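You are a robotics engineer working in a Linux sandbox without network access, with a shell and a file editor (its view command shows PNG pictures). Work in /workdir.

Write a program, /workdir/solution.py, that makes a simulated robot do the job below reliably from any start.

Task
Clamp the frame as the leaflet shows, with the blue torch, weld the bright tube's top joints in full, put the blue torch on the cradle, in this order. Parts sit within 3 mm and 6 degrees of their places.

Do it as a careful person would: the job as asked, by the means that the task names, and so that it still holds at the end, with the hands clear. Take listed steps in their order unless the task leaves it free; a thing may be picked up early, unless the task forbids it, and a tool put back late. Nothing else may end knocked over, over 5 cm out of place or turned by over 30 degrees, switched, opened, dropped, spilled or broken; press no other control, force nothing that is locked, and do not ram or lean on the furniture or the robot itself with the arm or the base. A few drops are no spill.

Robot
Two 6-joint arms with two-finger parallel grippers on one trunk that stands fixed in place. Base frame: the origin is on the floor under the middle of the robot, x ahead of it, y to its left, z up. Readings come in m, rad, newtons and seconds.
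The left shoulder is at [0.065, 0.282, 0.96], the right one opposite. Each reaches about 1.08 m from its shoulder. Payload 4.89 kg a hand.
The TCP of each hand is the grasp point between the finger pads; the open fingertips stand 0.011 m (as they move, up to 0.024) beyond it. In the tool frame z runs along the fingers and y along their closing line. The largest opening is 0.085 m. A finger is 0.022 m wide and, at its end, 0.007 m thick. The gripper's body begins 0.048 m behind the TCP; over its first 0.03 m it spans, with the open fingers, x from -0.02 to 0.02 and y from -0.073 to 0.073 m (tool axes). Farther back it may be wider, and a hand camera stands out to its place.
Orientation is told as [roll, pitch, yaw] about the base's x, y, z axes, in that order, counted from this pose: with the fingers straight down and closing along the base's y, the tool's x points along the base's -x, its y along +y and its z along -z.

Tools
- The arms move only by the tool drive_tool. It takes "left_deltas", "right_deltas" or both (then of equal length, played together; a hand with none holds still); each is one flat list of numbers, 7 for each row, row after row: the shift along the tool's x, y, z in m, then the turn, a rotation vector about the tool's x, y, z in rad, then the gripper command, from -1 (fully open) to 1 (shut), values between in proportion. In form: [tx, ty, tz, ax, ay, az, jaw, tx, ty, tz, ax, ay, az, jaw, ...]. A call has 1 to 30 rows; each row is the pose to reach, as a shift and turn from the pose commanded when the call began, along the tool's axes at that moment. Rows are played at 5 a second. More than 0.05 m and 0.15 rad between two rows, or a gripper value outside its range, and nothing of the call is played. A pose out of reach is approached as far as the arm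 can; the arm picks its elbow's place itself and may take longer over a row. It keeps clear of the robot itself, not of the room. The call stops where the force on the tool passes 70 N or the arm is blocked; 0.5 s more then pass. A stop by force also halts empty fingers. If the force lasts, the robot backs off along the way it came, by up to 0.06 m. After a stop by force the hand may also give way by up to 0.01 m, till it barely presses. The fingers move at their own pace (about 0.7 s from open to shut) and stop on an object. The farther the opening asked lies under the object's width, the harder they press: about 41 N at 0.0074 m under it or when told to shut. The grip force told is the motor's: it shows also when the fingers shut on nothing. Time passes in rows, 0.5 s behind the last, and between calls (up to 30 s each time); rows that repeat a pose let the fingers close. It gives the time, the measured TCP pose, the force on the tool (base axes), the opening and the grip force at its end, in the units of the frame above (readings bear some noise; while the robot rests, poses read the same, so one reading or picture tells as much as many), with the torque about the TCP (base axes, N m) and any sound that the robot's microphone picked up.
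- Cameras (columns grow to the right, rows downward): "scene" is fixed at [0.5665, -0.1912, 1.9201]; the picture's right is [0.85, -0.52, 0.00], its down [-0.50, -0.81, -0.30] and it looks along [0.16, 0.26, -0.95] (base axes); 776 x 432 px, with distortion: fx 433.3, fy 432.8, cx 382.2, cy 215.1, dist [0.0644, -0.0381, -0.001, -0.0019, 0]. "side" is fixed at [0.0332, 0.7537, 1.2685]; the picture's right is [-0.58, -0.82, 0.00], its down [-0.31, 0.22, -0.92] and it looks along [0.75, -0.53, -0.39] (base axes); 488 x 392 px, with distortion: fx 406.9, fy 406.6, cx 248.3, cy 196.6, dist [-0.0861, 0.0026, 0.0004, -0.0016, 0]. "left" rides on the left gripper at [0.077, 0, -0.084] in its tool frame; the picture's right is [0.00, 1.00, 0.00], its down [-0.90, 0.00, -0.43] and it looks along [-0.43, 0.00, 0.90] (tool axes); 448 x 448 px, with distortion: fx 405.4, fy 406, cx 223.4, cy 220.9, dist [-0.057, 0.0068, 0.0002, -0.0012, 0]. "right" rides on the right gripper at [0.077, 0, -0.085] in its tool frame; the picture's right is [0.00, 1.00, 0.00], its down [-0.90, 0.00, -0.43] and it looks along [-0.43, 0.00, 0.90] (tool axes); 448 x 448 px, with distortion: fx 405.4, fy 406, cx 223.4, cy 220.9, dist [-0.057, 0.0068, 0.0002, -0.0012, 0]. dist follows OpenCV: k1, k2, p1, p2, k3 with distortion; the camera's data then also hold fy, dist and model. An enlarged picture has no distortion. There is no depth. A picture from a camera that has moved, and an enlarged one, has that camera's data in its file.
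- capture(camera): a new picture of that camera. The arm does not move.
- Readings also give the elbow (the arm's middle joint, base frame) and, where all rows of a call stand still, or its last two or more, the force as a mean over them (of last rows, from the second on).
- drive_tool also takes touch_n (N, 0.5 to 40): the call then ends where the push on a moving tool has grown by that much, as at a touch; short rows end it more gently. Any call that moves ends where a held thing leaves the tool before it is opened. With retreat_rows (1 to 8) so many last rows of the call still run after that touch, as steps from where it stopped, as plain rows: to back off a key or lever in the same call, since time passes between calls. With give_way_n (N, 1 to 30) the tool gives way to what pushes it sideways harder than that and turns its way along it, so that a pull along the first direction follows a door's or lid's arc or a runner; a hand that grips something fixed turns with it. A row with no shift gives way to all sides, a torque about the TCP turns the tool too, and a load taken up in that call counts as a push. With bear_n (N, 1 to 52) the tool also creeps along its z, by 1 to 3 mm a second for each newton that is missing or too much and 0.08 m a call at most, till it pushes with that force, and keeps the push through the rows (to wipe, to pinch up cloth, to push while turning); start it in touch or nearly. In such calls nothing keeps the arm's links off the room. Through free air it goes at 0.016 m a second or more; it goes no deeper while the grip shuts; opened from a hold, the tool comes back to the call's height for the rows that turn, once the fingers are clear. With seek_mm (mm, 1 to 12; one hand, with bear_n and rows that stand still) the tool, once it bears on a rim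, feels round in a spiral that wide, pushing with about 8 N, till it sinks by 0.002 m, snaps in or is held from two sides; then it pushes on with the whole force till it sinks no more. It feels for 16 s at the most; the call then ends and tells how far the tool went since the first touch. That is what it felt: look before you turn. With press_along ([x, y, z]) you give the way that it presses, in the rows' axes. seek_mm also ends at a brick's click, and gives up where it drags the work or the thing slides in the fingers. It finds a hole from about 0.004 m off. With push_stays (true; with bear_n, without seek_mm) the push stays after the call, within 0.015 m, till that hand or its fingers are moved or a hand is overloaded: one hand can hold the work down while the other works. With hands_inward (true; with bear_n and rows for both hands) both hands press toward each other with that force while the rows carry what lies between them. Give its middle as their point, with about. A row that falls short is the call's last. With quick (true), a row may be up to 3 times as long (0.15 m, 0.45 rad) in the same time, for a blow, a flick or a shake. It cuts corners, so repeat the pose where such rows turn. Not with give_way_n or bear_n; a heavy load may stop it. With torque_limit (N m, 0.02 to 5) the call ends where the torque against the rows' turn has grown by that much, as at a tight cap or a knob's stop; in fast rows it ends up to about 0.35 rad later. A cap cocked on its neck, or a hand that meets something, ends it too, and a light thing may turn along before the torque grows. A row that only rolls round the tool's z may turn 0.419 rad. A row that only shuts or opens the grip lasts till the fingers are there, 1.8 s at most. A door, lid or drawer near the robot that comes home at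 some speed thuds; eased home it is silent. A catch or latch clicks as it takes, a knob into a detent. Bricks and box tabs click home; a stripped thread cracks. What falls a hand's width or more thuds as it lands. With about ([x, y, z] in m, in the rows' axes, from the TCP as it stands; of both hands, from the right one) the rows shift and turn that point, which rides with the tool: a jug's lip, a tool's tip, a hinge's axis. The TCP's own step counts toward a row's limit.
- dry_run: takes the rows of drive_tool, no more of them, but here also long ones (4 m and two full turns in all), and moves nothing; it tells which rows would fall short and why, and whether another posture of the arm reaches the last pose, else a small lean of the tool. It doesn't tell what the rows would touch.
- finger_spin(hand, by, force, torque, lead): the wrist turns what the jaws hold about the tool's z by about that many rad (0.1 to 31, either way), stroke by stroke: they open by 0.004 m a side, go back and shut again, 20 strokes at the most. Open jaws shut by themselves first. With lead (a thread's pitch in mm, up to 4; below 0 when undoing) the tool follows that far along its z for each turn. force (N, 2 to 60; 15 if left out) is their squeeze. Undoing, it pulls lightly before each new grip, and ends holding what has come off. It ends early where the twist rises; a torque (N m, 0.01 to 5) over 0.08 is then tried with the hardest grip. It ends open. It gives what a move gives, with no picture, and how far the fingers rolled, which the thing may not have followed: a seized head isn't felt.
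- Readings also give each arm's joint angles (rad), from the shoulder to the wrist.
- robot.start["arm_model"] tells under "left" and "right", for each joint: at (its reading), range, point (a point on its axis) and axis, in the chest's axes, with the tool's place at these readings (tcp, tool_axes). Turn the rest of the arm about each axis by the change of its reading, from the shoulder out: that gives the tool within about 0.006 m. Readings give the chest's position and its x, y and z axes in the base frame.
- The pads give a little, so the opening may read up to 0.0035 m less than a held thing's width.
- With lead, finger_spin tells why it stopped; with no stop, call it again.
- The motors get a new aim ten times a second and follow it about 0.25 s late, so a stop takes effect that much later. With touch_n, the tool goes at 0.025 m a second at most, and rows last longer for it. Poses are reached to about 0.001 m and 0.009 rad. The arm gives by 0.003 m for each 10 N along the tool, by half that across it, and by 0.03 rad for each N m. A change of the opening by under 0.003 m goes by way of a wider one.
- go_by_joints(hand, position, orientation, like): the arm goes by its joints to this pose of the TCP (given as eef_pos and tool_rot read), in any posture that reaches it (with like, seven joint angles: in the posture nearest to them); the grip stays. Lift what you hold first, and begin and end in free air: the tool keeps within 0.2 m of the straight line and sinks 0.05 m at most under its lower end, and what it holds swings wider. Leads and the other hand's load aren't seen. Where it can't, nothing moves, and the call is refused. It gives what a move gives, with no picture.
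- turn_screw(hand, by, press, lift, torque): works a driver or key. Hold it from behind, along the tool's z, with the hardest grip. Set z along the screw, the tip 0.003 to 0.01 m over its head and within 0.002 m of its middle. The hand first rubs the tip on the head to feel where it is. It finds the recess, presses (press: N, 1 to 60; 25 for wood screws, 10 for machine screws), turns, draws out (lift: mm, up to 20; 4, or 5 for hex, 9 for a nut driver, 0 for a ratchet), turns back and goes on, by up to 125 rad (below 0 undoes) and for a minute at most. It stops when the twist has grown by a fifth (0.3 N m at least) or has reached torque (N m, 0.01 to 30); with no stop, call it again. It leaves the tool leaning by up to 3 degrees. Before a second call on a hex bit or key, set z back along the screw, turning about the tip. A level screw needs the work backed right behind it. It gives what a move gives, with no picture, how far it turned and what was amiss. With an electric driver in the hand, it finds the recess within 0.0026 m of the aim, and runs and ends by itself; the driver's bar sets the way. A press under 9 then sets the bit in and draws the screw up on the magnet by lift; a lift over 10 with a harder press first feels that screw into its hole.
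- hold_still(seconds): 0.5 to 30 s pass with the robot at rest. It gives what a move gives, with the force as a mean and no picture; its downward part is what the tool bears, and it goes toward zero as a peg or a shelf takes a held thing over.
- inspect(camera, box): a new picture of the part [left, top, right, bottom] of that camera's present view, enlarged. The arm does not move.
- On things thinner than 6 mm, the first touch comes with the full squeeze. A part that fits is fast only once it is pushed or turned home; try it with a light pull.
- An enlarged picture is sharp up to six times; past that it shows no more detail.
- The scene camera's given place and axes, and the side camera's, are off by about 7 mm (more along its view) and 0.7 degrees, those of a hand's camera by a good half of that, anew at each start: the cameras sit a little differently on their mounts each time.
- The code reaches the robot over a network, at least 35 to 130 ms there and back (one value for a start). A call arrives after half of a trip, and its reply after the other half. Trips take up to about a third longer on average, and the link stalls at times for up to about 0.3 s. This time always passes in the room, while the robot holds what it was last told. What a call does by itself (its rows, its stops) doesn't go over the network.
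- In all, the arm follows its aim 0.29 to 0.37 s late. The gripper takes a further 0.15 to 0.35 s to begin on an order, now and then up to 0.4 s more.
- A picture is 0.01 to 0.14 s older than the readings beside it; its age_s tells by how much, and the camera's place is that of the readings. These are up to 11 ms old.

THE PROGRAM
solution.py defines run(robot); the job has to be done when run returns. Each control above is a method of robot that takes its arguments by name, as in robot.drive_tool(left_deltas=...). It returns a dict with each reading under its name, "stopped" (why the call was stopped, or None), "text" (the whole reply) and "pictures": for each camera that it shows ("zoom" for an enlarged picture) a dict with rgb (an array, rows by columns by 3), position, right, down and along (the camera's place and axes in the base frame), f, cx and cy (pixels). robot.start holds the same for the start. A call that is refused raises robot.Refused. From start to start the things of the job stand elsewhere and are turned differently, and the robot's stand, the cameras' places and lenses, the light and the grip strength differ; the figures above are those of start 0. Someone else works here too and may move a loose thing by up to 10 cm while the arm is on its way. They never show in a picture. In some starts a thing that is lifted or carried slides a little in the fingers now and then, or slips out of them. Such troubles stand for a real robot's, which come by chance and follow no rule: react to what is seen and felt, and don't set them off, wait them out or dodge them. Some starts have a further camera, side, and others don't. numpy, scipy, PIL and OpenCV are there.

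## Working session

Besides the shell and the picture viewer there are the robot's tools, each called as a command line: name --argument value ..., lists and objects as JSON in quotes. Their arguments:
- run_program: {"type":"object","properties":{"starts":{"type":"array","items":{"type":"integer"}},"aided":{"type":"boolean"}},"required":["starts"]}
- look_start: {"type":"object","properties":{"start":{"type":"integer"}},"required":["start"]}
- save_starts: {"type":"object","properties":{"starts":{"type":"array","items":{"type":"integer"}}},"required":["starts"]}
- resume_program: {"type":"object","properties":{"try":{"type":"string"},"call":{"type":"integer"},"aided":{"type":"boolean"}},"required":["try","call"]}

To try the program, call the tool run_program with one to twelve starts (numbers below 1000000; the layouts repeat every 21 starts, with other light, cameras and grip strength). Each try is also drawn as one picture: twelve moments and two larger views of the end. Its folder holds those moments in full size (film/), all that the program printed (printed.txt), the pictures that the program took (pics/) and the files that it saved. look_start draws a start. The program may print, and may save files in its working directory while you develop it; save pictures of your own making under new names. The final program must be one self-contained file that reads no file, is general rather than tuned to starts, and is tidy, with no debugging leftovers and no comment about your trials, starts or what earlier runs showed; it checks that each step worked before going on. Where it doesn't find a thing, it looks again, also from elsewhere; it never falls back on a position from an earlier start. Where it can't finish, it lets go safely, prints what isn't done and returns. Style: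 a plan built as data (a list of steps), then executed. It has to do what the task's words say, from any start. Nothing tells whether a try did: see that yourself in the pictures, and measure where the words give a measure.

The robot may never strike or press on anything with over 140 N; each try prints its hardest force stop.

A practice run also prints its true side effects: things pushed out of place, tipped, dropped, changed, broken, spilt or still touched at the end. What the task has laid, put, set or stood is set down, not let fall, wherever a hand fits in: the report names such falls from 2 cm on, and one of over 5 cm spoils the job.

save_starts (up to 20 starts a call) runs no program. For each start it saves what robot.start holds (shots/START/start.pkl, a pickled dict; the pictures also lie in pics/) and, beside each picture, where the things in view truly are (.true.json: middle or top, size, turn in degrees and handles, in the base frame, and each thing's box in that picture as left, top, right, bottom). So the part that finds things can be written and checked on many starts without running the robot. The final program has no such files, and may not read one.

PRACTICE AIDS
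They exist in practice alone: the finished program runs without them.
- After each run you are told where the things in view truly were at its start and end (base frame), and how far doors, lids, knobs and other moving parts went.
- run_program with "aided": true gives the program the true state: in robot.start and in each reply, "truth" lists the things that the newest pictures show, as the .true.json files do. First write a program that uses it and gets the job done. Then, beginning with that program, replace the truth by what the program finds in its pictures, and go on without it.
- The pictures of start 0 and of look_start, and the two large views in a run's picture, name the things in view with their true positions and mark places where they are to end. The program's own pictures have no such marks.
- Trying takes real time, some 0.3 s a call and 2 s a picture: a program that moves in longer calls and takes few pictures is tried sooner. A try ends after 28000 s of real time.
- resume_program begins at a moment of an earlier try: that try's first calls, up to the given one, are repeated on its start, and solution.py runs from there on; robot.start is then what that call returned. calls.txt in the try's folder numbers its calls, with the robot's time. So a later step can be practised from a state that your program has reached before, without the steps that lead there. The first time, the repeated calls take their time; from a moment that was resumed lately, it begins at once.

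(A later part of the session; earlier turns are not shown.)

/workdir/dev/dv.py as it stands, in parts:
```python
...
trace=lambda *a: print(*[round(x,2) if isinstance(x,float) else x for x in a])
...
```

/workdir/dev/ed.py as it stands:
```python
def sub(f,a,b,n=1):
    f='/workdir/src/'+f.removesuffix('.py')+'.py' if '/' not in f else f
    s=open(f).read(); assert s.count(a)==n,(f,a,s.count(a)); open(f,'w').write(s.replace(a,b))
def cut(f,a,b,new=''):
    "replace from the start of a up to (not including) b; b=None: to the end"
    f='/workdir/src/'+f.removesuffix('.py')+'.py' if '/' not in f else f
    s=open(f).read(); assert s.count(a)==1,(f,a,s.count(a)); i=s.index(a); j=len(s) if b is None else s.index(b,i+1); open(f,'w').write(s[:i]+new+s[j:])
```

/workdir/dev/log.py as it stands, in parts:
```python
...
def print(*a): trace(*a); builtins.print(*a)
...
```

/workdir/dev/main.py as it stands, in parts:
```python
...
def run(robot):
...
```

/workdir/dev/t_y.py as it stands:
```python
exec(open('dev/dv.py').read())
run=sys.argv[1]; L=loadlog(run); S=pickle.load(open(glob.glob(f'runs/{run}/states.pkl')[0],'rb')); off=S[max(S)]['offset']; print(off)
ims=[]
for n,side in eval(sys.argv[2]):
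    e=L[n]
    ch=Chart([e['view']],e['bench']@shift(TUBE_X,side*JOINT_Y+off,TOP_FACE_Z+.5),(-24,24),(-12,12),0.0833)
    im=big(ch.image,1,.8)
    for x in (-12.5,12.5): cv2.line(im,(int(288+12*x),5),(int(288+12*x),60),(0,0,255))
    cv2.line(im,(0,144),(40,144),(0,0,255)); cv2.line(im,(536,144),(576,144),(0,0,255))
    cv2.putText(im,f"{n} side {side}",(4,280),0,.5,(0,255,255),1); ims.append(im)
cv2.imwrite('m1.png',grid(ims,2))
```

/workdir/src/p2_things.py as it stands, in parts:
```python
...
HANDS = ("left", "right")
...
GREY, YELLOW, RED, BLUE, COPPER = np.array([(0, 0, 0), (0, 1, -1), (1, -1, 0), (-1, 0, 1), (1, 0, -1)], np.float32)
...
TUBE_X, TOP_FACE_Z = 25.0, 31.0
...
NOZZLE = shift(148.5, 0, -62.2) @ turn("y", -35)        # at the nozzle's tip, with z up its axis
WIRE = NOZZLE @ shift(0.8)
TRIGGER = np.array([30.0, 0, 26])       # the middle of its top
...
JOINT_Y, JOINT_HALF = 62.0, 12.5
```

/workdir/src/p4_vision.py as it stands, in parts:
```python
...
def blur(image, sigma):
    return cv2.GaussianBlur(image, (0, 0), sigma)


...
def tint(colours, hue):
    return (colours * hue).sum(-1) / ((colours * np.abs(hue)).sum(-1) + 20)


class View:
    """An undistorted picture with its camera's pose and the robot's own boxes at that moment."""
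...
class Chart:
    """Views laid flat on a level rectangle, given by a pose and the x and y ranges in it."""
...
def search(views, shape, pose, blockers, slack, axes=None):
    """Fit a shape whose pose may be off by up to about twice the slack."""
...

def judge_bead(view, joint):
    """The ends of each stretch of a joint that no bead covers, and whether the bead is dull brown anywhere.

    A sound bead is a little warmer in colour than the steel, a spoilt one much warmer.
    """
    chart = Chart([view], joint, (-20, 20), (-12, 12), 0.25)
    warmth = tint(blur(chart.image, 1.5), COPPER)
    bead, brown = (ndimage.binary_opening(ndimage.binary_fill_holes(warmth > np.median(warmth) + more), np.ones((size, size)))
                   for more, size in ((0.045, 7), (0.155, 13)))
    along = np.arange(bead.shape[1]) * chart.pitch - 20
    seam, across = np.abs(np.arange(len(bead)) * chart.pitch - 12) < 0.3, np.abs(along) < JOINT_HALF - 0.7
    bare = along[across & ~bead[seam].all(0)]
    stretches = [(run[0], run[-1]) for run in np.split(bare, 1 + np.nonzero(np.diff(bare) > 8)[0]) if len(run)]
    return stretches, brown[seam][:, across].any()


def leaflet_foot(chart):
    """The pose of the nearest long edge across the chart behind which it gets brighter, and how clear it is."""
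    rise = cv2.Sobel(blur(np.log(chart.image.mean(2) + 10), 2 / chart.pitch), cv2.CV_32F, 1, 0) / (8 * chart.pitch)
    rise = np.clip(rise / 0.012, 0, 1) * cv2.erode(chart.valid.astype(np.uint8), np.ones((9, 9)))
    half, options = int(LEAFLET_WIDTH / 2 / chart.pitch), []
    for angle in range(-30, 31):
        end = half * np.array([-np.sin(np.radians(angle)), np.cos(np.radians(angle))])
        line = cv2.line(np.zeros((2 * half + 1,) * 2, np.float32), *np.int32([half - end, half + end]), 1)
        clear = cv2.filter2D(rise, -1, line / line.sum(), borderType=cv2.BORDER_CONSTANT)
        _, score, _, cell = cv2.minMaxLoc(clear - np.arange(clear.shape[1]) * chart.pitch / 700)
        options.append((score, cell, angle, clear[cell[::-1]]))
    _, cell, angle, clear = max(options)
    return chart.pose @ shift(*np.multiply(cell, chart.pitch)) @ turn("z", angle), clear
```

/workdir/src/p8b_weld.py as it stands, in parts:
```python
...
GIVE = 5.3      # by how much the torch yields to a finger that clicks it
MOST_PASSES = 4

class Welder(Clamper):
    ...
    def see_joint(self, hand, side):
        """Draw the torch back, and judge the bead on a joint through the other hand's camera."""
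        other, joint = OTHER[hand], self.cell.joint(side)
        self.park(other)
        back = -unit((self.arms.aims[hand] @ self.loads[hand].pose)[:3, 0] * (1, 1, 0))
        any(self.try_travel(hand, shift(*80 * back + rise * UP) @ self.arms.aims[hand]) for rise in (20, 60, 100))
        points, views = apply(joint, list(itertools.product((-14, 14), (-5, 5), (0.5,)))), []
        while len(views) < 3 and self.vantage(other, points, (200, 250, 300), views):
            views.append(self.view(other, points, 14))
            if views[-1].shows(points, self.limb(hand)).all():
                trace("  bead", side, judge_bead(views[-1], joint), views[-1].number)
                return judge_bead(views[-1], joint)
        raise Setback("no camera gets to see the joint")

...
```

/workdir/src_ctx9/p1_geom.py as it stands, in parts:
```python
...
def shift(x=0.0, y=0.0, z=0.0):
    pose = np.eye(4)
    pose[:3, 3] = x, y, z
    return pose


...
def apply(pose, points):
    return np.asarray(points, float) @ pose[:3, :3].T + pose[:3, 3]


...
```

```bash
cd /workdir && cat > dev/t_z.py <<'EOF'
exec(open('dev/dv.py').read())
import re
R=pickle.load(open('dev/beads.pkl','rb')); ims=[]
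for r in R:
    if not r['first']: continue
    e=dict(r['e']); e['rgb']=cv2.imdecode(e['rgb'],1); v=View(e,e['pose'],e['body']); side=r['side']
    J=e['bench']@shift(TUBE_X,side*JOINT_Y+r['off'],TOP_FACE_Z)
    ch=Chart([v],J,(-20,20),(-12,12),0.125)
    w=tint(blur(ch.image,3),COPPER); m=np.median(w)
    mid=slice(160-56,160+56)
    prof=w[:,mid].mean(1)-m; ys=np.arange(len(prof))*.125-12
    k=prof.argmax(); lo=k; hi=k
    th=0.35*prof[k]
    while lo>0 and prof[lo]>th: lo-=1
    while hi<len(prof)-1 and prof[hi]>th: hi+=1
    eye=apply(inv(J),v.eye); t=eye[1]/eye[2]
    T=r['text']; pre=T[:re.search(r'  bead %d .* %d\n'%(side,r['n']),T).start()]
    st=re.findall(r'  start (\[.*?\]) (\[.*?\])',pre)[-1]; nz=re.findall(r'  nozzle \d .*?(\[.*?\])',pre)[-1]
    f=lambda s: np.array(s.strip('[]').split(),float)
    holder=[h for h in HANDS if e['loads'][h]][0]
    print(f"{r['run']:12s} s{side:2d} {holder:5s} off {r['off']:5.2f} edges {ys[lo]:5.1f} {ys[hi]:5.1f} mid {(ys[lo]+ys[hi])/2:5.1f} w {ys[hi]-ys[lo]:4.1f} tan {t:5.2f} {eye[0]/eye[2]:5.2f} start {f(st[0])[:3]} stance {f(st[1])[3:]} nz {f(nz)[:3]}")
EOF
timeout 500 python3 dev/t_z.py
```

```text
Traceback (most recent call last):
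  File "/workdir/dev/t_z.py", line 21, in <module>
    print(f"{r['run']:12s} s{side:2d} {holder:5s} off {r['off']:5.2f} edges {ys[lo]:5.1f} {ys[hi]:5.1f} mid {(ys[lo]+ys[hi])/2:5.1f} w {ys[hi]-ys[lo]:4.1f} tan {t:5.2f} {eye[0]/eye[2]:5.2f} start {f(st[0])[:3]} stance {f(st[1])[3:]} nz {f(nz)[:3]}")
                                                                                                                                                                                                     ~^^^^^^^
  File "/workdir/dev/t_z.py", line 19, in <lambda>
    f=lambda s: np.array(s.strip('[]').split(),float)
                ~~~~~~~~^^^^^^^^^^^^^^^^^^^^^^^^^^^^^
ValueError: could not convert string to float: '11.35]'
```

```bash
cd /workdir && sed -i "s/f=lambda s: np.array(s.strip('\[\]').split(),float)/f=lambda s: np.array(re.findall(r'-?\\\\d+\\\\.?\\\\d*',s),float)/" dev/t_z.py && timeout 500 python3 dev/t_z.py
```

```text
026_start11  s 1 right off  0.00 edges  -3.1   4.0 mid   0.4 w  7.1 tan  0.41 -0.24 start [-15.7  -0.9  11.3] stance [] nz [-0.5 -0.4  0.1]
026_start11  s-1 right off  0.00 edges   6.9  11.9 mid   9.4 w  5.0 tan  0.74 -0.43 start [-16.6  -3.7  11.3] stance [] nz [-0.2 -0.8 -0.7]
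026_start12  s 1 right off  0.00 edges  -3.4   3.8 mid   0.2 w  7.1 tan  0.42 -0.25 start [-16.5  -0.5  11.7] stance [] nz [-0.4 -0.1  0.1]
026_start12  s-1 right off  0.00 edges  -6.4   1.1 mid  -2.6 w  7.5 tan  0.76 -0.44 start [-16.1  -3.7  11.6] stance [] nz [ 0.7  0.8 -0. ]
026_start13  s 1 right off  0.00 edges  -4.0   3.5 mid  -0.2 w  7.5 tan  0.40 -0.25 start [-17.3  -0.1  12.1] stance [] nz [-0.3  0.6  0.1]
026_start13  s-1 right off  0.00 edges  -5.4   2.0 mid  -1.7 w  7.4 tan  0.74 -0.44 start [-15.8  -3.6  11.2] stance [] nz [ 0.3  0.3 -0. ]
026_start14  s 1 right off  0.00 edges  -1.2   5.6 mid   2.2 w  6.9 tan  0.40 -0.25 start [-16.6   0.2  12.2] stance [] nz [-0.9 -0.5 -0.2]
026_start14  s-1 right off  0.00 edges  -3.9   3.1 mid  -0.4 w  7.0 tan  0.45 -0.55 start [-15.9  -3.5  11.5] stance [] nz [0.1 0.9 0.3]
026_start15  s 1 right off  0.00 edges  -2.6   4.6 mid   1.0 w  7.2 tan  0.41 -0.22 start [-17.5   0.8  11.1] stance [] nz [-0.6  0.8 -0.7]
026_start15  s-1 right off  0.00 edges  -4.9   2.6 mid  -1.1 w  7.5 tan  0.71 -0.42 start [-14.7  -4.1  11.5] stance [] nz [-0.1  1.1 -0.5]
026_start16  s 1 right off  0.00 edges  -4.1   3.6 mid  -0.2 w  7.8 tan  0.62 -0.53 start [-15.4  -0.5  12.5] stance [] nz [-0.1  0.4 -0.1]
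026_start16  s-1 right off  0.00 edges  -4.9   2.4 mid  -1.2 w  7.2 tan  0.74 -0.44 start [-14.3  -4.3  11.6] stance [] nz [-0.1  0.8  0.2]
026_start17  s 1 right off  0.00 edges  -3.1   4.2 mid   0.6 w  7.4 tan  0.43 -0.24 start [-17.1   2.2  12.2] stance [] nz [-0.   1.1  0.1]
026_start17  s-1 right off  0.00 edges  -6.2   1.4 mid  -2.4 w  7.6 tan  0.74 -0.43 start [-14.9  -3.9  11.8] stance [] nz [-0.3  0.9 -0.1]
026_start18  s 1 right off  0.00 edges  -3.8   3.5 mid  -0.1 w  7.2 tan  0.47 -0.54 start [-17.2  -2.   11.1] stance [] nz [-0.1  2.1 -0.8]
026_start18  s-1 right off  0.00 edges  -3.6   3.5 mid  -0.1 w  7.1 tan  0.62 -0.52 start [-15.5  -3.   11.6] stance [] nz [-0.5  2.  -0.5]
032_start63  s 1 right off  1.25 edges  -4.1   2.9 mid  -0.6 w  7.0 tan  0.41 -0.26 start [-16.9   0.   12.1] stance [] nz [-0.2  2.1 -0.2]
032_start63  s-1 right off  1.25 edges  -3.4   3.6 mid   0.1 w  7.0 tan  0.42 -0.24 start [-15.6  -3.4  12.1] stance [] nz [ 0.   1.8 -0.6]
032_start64  s 1 right off  0.39 edges  -2.6   4.2 mid   0.8 w  6.9 tan  0.41 -0.25 start [-16.4  -0.8  12.2] stance [] nz [-0.3  0.7  0.2]
032_start64  s-1 right off  0.39 edges  -3.6   3.5 mid  -0.1 w  7.1 tan  0.63 -0.56 start [-14.5  -3.8  11.7] stance [] nz [-0.4 -0.   0.6]
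032_start65  s 1 right off -0.33 edges  -4.0   3.1 mid  -0.4 w  7.1 tan  0.28 -0.46 start [-15.7  -1.9  11.1] stance [] nz [-0.5  4.3 -0.4]
032_start65  s-1 right off -0.33 edges  -5.1   3.1 mid  -1.0 w  8.2 tan  1.26 -0.73 start [-16.9  -4.6  11.3] stance [] nz [-0.1  3.3 -0.7]
032_start66  s 1 right off  0.32 edges  -4.8   2.4 mid  -1.2 w  7.1 tan  0.41 -0.23 start [-16.5   1.   11.4] stance [] nz [-0.1 -1.2 -0.1]
032_start66  s-1 right off  0.32 edges  -6.9   0.6 mid  -3.1 w  7.5 tan  0.73 -0.41 start [-15.9  -2.8  12. ] stance [] nz [ 0.1 -0.2 -0. ]
032_start67  s 1 right off -0.20 edges  -3.1   4.2 mid   0.6 w  7.4 tan  0.76 -0.26 start [-14.8  -0.7  10.8] stance [] nz [-0.  -1.2  0.7]
032_start67  s-1 right off -0.20 edges  -5.0   1.9 mid  -1.6 w  6.9 tan -0.19 -0.35 start [-15.3  -3.4  11.3] stance [] nz [ 0.  -1.1  0.5]
032_start68  s 1 right off  0.23 edges  -5.0   1.9 mid  -1.6 w  6.9 tan  0.42 -0.24 start [-14.6  -1.5  10.9] stance [] nz [-0.4  1.6  0.3]
032_start68  s-1 right off  0.23 edges  -4.8   2.5 mid  -1.1 w  7.2 tan  0.62 -0.51 start [-15.5  -4.1  11.4] stance [] nz [0.4 1.3 0.5]
032_start69  s 1 right off  0.55 edges  -4.1   3.0 mid  -0.6 w  7.1 tan  0.41 -0.23 start [-16.5  -0.9  11.4] stance [] nz [-0.5  1.1  0.6]
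032_start69  s-1 right off  0.55 edges  -4.0   2.9 mid  -0.6 w  6.9 tan  0.46 -0.53 start [-15.5  -2.4  13.2] stance [] nz [-0.2  1.3  0.2]
032_start70  s 1 right off  0.10 edges  -7.2  -0.2 mid  -3.8 w  7.0 tan  0.41 -0.24 start [-16.9   2.   11.4] stance [] nz [-0.5 -0.3 -0. ]
032_start70  s-1 right off  0.10 edges  -5.6   2.0 mid  -1.8 w  7.6 tan  0.75 -0.46 start [-13.5  -5.2  11.8] stance [] nz [0.1 0.4 0.3]
032_start71  s 1 right off  0.42 edges   2.8  10.0 mid   6.4 w  7.2 tan  0.41 -0.23 start [-16.4  -0.6  10.4] stance [] nz [ 0.   2.2 -0.3]
032_start71  s-1 right off  0.42 edges  -5.9   1.4 mid  -2.2 w  7.2 tan  0.63 -0.52 start [-15.2  -3.3  12. ] stance [] nz [0.5 1.2 0.6]
032_start73  s 1 right off  0.76 edges  -2.5   4.4 mid   0.9 w  6.9 tan  0.39 -0.22 start [-16.5  -1.   11. ] stance [] nz [-0.3 -0.1  0.2]
032_start73  s-1 right off  0.76 edges  -4.1   2.9 mid  -0.6 w  7.0 tan  0.39 -0.23 start [-15.4  -7.4   9.9] stance [] nz [ 0.1  0.5 -0.1]
032_start82  s 1 right off -0.19 edges  -2.5   4.2 mid   0.9 w  6.8 tan  0.42 -0.24 start [-17.   -0.8  11.4] stance [] nz [-0.1  0.8 -0.2]
032_start82  s-1 right off -0.19 edges  -5.2   2.1 mid  -1.6 w  7.4 tan  0.75 -0.43 start [-15.6  -3.6  11.8] stance [] nz [ 0.7  0.5 -0.5]
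032_start83  s 1 right off  0.88 edges  -3.9   3.6 mid  -0.1 w  7.5 tan  0.62 -0.51 start [-15.7  -0.4  12.1] stance [] nz [-0.3  0.1 -0.1]
032_start83  s-1 right off  0.88 edges  -4.5   2.6 mid  -0.9 w  7.1 tan  0.73 -0.43 start [-15.1  -4.2  12.3] stance [] nz [ 0.1  0.6 -0.1]
037_start71  s 1 right off  0.85 edges  -2.4   4.9 mid   1.2 w  7.2 tan  0.41 -0.24 start [-0.4  0.3 -0.9] stance [ 5.2 -6.8 74.9] nz [-0.  -0.6 -0.2]
037_start71  s-1 right off  0.85 edges  -5.5   1.6 mid  -1.9 w  7.1 tan  0.64 -0.51 start [ 0.4 -0.9  0.5] stance [ 0.  0. 75.] nz [ 0.6  0.  -0.1]
037_start72  s 1 right off -0.38 edges  -5.1   1.8 mid  -1.7 w  6.9 tan  0.42 -0.23 start [-0.  -0.4 -0.8] stance [ 4.2 -7.2 59.9] nz [-0.3  2.1 -0.2]
037_start72  s-1 right off -0.38 edges  -4.1   3.2 mid  -0.4 w  7.4 tan  0.61 -0.52 start [-0.8 -0.1 -0.7] stance [ 0.  0. 60.] nz [-0.2  1.6  0.3]
037_start74  s 1 right off  0.67 edges  -3.9   3.1 mid  -0.4 w  7.0 tan  0.42 -0.24 start [-0.5  0.9 -0.7] stance [ 5.2 -6.8 74.9] nz [-0.2  2.2 -0.4]
037_start74  s-1 right off  0.67 edges  -7.4   0.1 mid  -3.6 w  7.5 tan  0.73 -0.42 start [ 0.2 -0.1 -0.7] stance [ 0.  0. 75.] nz [ 1.2  1.4 -0.4]
037_start75  s 1 right off  0.18 edges  -3.2   3.8 mid   0.2 w  7.0 tan  0.40 -0.25 start [-0.3  0.4 -1.1] stance [ 5.2 -6.8 74.9] nz [-0.3  0.9 -0.7]
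037_start75  s-1 right off  0.18 edges  -5.4   1.9 mid  -1.8 w  7.2 tan  0.74 -0.42 start [ 0.5  1.8 -0.7] stance [ 0.  0. 75.] nz [-0.1 -0.  -0.6]
037_start76  s 1 right off  0.67 edges  -3.1   4.0 mid   0.4 w  7.1 tan  0.45 -0.24 start [-1.2 -2.6 -1.1] stance [-7.8 -7.8 89.8] nz [-0.4  0.6 -1.1]
037_start76  s-1 right off  0.67 edges  -5.4   2.4 mid  -1.5 w  7.8 tan  0.74 -0.43 start [-0.7  0.8 -0.4] stance [ 0.  0. 75.] nz [0.7 0.7 0.2]
037_start77  s 1 right off  0.67 edges  -4.1   3.1 mid  -0.5 w  7.2 tan  0.40 -0.25 start [-0.6  1.  -0.3] stance [ 4.2 -7.2 59.9] nz [-0.9  2.   0.5]
037_start77  s-1 right off  0.67 edges  -4.0   3.0 mid  -0.5 w  7.0 tan  0.45 -0.54 start [-0.7  0.3 -0.5] stance [ 0.  0. 60.] nz [-0.3  1.1  0.6]
037_start78  s 1 right off -0.27 edges  -4.9   1.9 mid  -1.5 w  6.8 tan  0.42 -0.23 start [-0.9 -0.7 -0.9] stance [  9.8 -12.8  74.5] nz [-0.   0.4  0.5]
037_start78  s-1 right off -0.27 edges  -4.8   1.5 mid  -1.6 w  6.2 tan  0.75 -0.41 start [-1.1 -0.1  0. ] stance [ 11.8 -11.8  89.4] nz [-0.3  0.4  0.1]
037_start79  s 1 right off -0.41 edges  -4.4   3.0 mid  -0.7 w  7.4 tan  0.63 -0.51 start [-0.8  0.6 -0.5] stance [ 5.2 -6.8 74.9] nz [ 0.4 -0.1 -0.3]
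037_start79  s-1 right off -0.41 edges  -4.5   2.8 mid  -0.9 w  7.2 tan  0.74 -0.41 start [-0.4 -0.  -1.5] stance [ 0.  0. 75.] nz [-0.6 -0.7 -0.5]
037_start80  s 1 right off  0.50 edges  -4.1   3.1 mid  -0.5 w  7.2 tan  0.43 -0.24 start [-0.9 -0.  -0.9] stance [-7.8 -7.8 89.8] nz [0.5 0.4 0.2]
037_start80  s-1 right off  0.50 edges  -3.8   3.9 mid   0.1 w  7.6 tan  0.72 -0.43 start [-0.8  0.8 -0.4] stance [ 0.  0. 75.] nz [ 0.2 -0.1 -0.3]
037_start81  s 1 right off -0.88 edges  -4.5   2.6 mid  -0.9 w  7.1 tan  0.45 -0.53 start [ 0.5  0.7 -0.6] stance [  9.8 -12.8  74.5] nz [-0.5  2.1 -0.3]
037_start81  s-1 right off -0.88 edges  -6.0   1.4 mid  -2.3 w  7.4 tan  0.63 -0.51 start [-1.   0.1 -1. ] stance [ 0.  0. 30.] nz [-0.1  3.6 -1. ]
037_start84  s 1 right off  0.57 edges  -2.6   4.2 mid   0.8 w  6.9 tan  0.42 -0.25 start [-1.  -0.7 -0.7] stance [ 4.2 -7.2 59.9] nz [-0.5  1.3 -0.3]
037_start84  s-1 right off  0.57 edges  -5.4   1.6 mid  -1.9 w  7.0 tan  0.41 -0.26 start [ 0.  -0.4 -0.2] stance [ 0.  0. 60.] nz [ 0.3  3.2 -0. ]
037_start85  s 1 right off -0.07 edges  -4.1   3.1 mid  -0.5 w  7.2 tan  0.42 -0.25 start [-0.5 -0.3 -0.7] stance [ 5.2 -6.8 74.9] nz [-0.2 -0.8 -0.9]
037_start85  s-1 right off -0.07 edges  -4.6   2.6 mid  -1.0 w  7.2 tan  0.63 -0.53 start [-0.  -0.6 -1.7] stance [ 0.  0. 75.] nz [ 0.1 -0.8  0.6]
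```

```bash
cd /workdir && rm -rf src_ctx10 && cp -r src src_ctx10 && cat > /tmp/e.py <<'EOF'
exec(open('dev/ed.py').read())
cut('src/p4_vision.py','def judge_bead(view, joint):','def leaflet_foot','''def judge_bead(view, joint, play):
    """The ends of each stretch of a joint that no bead comes within the play of, and whether it is dull brown anywhere.

    A sound bead is a little warmer in colour than the steel, a spoilt one much warmer.
    """
    chart = Chart([view], joint, (-20, 20), (-12, 12), 0.25)
    warmth = tint(blur(chart.image, 1.5), COPPER)
    patched = [ndimage.binary_opening(ndimage.binary_fill_holes(warmth > np.median(warmth) + more), np.ones((size, size)))
               for more, size in ((0.045, 7), (0.155, 13))]
    to_bead, to_brown = (cv2.distanceTransform(np.uint8(~mask), cv2.DIST_L2, 5)[len(mask) // 2] * chart.pitch for mask in patched)
    along = np.arange(len(to_bead)) * chart.pitch - 20
    across, rounding = np.abs(along) < JOINT_HALF - 0.7, np.maximum(np.abs(along) - 10, 0) * 0.6
    bare = along[across & (to_bead > play + rounding)]
    stretches = [(run[0], run[-1]) for run in np.split(bare, 1 + np.nonzero(np.diff(bare) > 8)[0]) if len(run)]
    return stretches, to_brown[across].min() < 1


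''')
sub('src/p8b_weld.py','MOST_PASSES = 4','MOST_PASSES = 3       # more would overheat a joint',1)
sub('src/p8b_weld.py','''                trace("  bead", side, judge_bead(views[-1], joint), views[-1].number)
                return judge_bead(views[-1], joint)''','''                trace("  bead", side, judge_bead(views[-1], joint, 0 if self.passes[side] < 2 else 1.2), views[-1].number)
                return judge_bead(views[-1], joint, 0 if self.passes[side] < 2 else 1.2)''',1)
sub('src/p2_things.py','WIRE = NOZZLE @ shift(0.8)','WIRE = NOZZLE @ shift(0.3)',1)
EOF
cat dev/ed.py; python3 /tmp/e.py; sed -n '/^def judge_bead/,/^def leaflet_foot/p' src/p4_vision.py
cat > dev/t_x.py <<'EOF'
exec(open('dev/dv.py').read())
R=pickle.load(open('dev/beads.pkl','rb'))
for r in R:
    e=dict(r['e']); e['rgb']=cv2.imdecode(e['rgb'],1); v=View(e,e['pose'],e['body']); side=r['side']
    J=e['bench']@shift(TUBE_X,side*JOINT_Y+r['off'],TOP_FACE_Z)
    a=judge_bead(v,J,0); b=judge_bead(v,J,1.2)
    if a[0] or a[1] or not r['first']: print(r['run'],side,r['n'],r['first'],np.array(a[0]).tolist(),np.array(b[0]).tolist(),a[1])
EOF
timeout 300 python3 dev/t_x.py
```

```text
def sub(f,a,b,n=1):
    f='/workdir/src/'+f.removesuffix('.py')+'.py' if '/' not in f else f
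    s=open(f).read(); assert s.count(a)==n,(f,a,s.count(a)); open(f,'w').write(s.replace(a,b))
def cut(f,a,b,new=''):
    "replace from the start of a up to (not including) b; b=None: to the end"
    f='/workdir/src/'+f.removesuffix('.py')+'.py' if '/' not in f else f
    s=open(f).read(); assert s.count(a)==1,(f,a,s.count(a)); i=s.index(a); j=len(s) if b is None else s.index(b,i+1); open(f,'w').write(s[:i]+new+s[j:])
def judge_bead(view, joint, play):
    """The ends of each stretch of a joint that no bead comes within the play of, and whether it is dull brown anywhere.

    A sound bead is a little warmer in colour than the steel, a spoilt one much warmer.
    """
    chart = Chart([view], joint, (-20, 20), (-12, 12), 0.25)
    warmth = tint(blur(chart.image, 1.5), COPPER)
    patched = [ndimage.binary_opening(ndimage.binary_fill_holes(warmth > np.median(warmth) + more), np.ones((size, size)))
               for more, size in ((0.045, 7), (0.155, 13))]
    to_bead, to_brown = (cv2.distanceTransform(np.uint8(~mask), cv2.DIST_L2, 5)[len(mask) // 2] * chart.pitch for mask in patched)
    along = np.arange(len(to_bead)) * chart.pitch - 20
    across, rounding = np.abs(along) < JOINT_HALF - 0.7, np.maximum(np.abs(along) - 10, 0) * 0.6
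    bare = along[across & (to_bead > play + rounding)]
    stretches = [(run[0], run[-1]) for run in np.split(bare, 1 + np.nonzero(np.diff(bare) > 8)[0]) if len(run)]
    return stretches, to_brown[across].min() < 1


def leaflet_foot(chart):
026_start11 -1 137 True [[-11.75, 11.75]] [[-11.25, 11.75]] False
026_start11 -1 145 False [] [] False
032_start70 1 109 True [[-10.25, 11.0]] [[-8.25, -4.75]] False
032_start70 1 117 False [[-1.0, 10.25]] [] False
032_start71 1 107 True [[-11.75, 11.75]] [[-11.75, 11.75]] False
032_start71 1 115 False [] [] False
037_start74 -1 149 True [[-11.75, 4.25]] [] False
037_start74 -1 157 False [] [] False
037_start74 -1 165 False [] [] False
037_start74 -1 179 False [] [] False
037_start78 -1 131 True [[2.75, 11.75]] [[4.0, 11.75]] False
037_start78 -1 139 False [] [] False
```

```bash
cd /workdir && sed -i 's/to_brown\[across\].min() < 1$/to_brown[across].min() < 2.5/' src/p4_vision.py && timeout 200 python3 dev/t_y.py 032_start70 '[(109,1),(117,1)]' && cp m1.png m2.png && timeout 200 python3 dev/t_y.py 037_start78 '[(131,-1),(139,-1)]' && python3 -c "
import cv2,numpy as np
cv2.imwrite('m1.png',np.vstack([cv2.imread('m2.png'),cv2.imread('m1.png')]))"; grep -n "bead\|passed\|slid\|start \|joints\|nozzle" runs/032_start70/trace.txt
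```

```text
0.12735669076457024
-0.265422347942334
205:== 11 find the joints   call 272 view 95 t 650 real 1227
206:  joints 0.97 [ 0.13 -0.48  0.07  0.6  -0.59  0.1 ] [0.19 0.09 0.49 0.45 0.4  0.1 ]
222:  nozzle 2 0.73 [-0.51 -0.32 -0.03 -0.21  0.29 -0.02]
227:  slid -0.15
228:  start [-16.89   2.04  11.38] -15.2 [ 0.    0.    0.   -7.85 -7.85 89.75] [ 0.4 -0.4  1. ]
232:  passed 2 0.85
237:  bead 1 ([(np.float64(-8.5), np.float64(-4.25))], np.False_) 109
243:  nozzle 2 0.72 [ 0.   -0.8   0.09 -0.27  0.12 -0.05]
246:  slid -0.2
247:  start [-14.33  -0.88  11.01] -11.03 [ 0.    0.    0.   -7.85 -7.85 89.75] [-0.4  2.3  1.8]
249:  passed 4 0.15
253:  bead 1 ([], np.False_) 117
260:  nozzle 2 0.67 [0.15 0.43 0.31 0.16 0.15 0.07]
263:  slid -0.05
264:  start [-13.5   -5.23  11.83] -15.2 [ 0.  0.  0.  0.  0. 75.] [0.2 1.2 0.3]
268:  passed 6 0.8
273:  bead -1 ([], np.False_) 125
```

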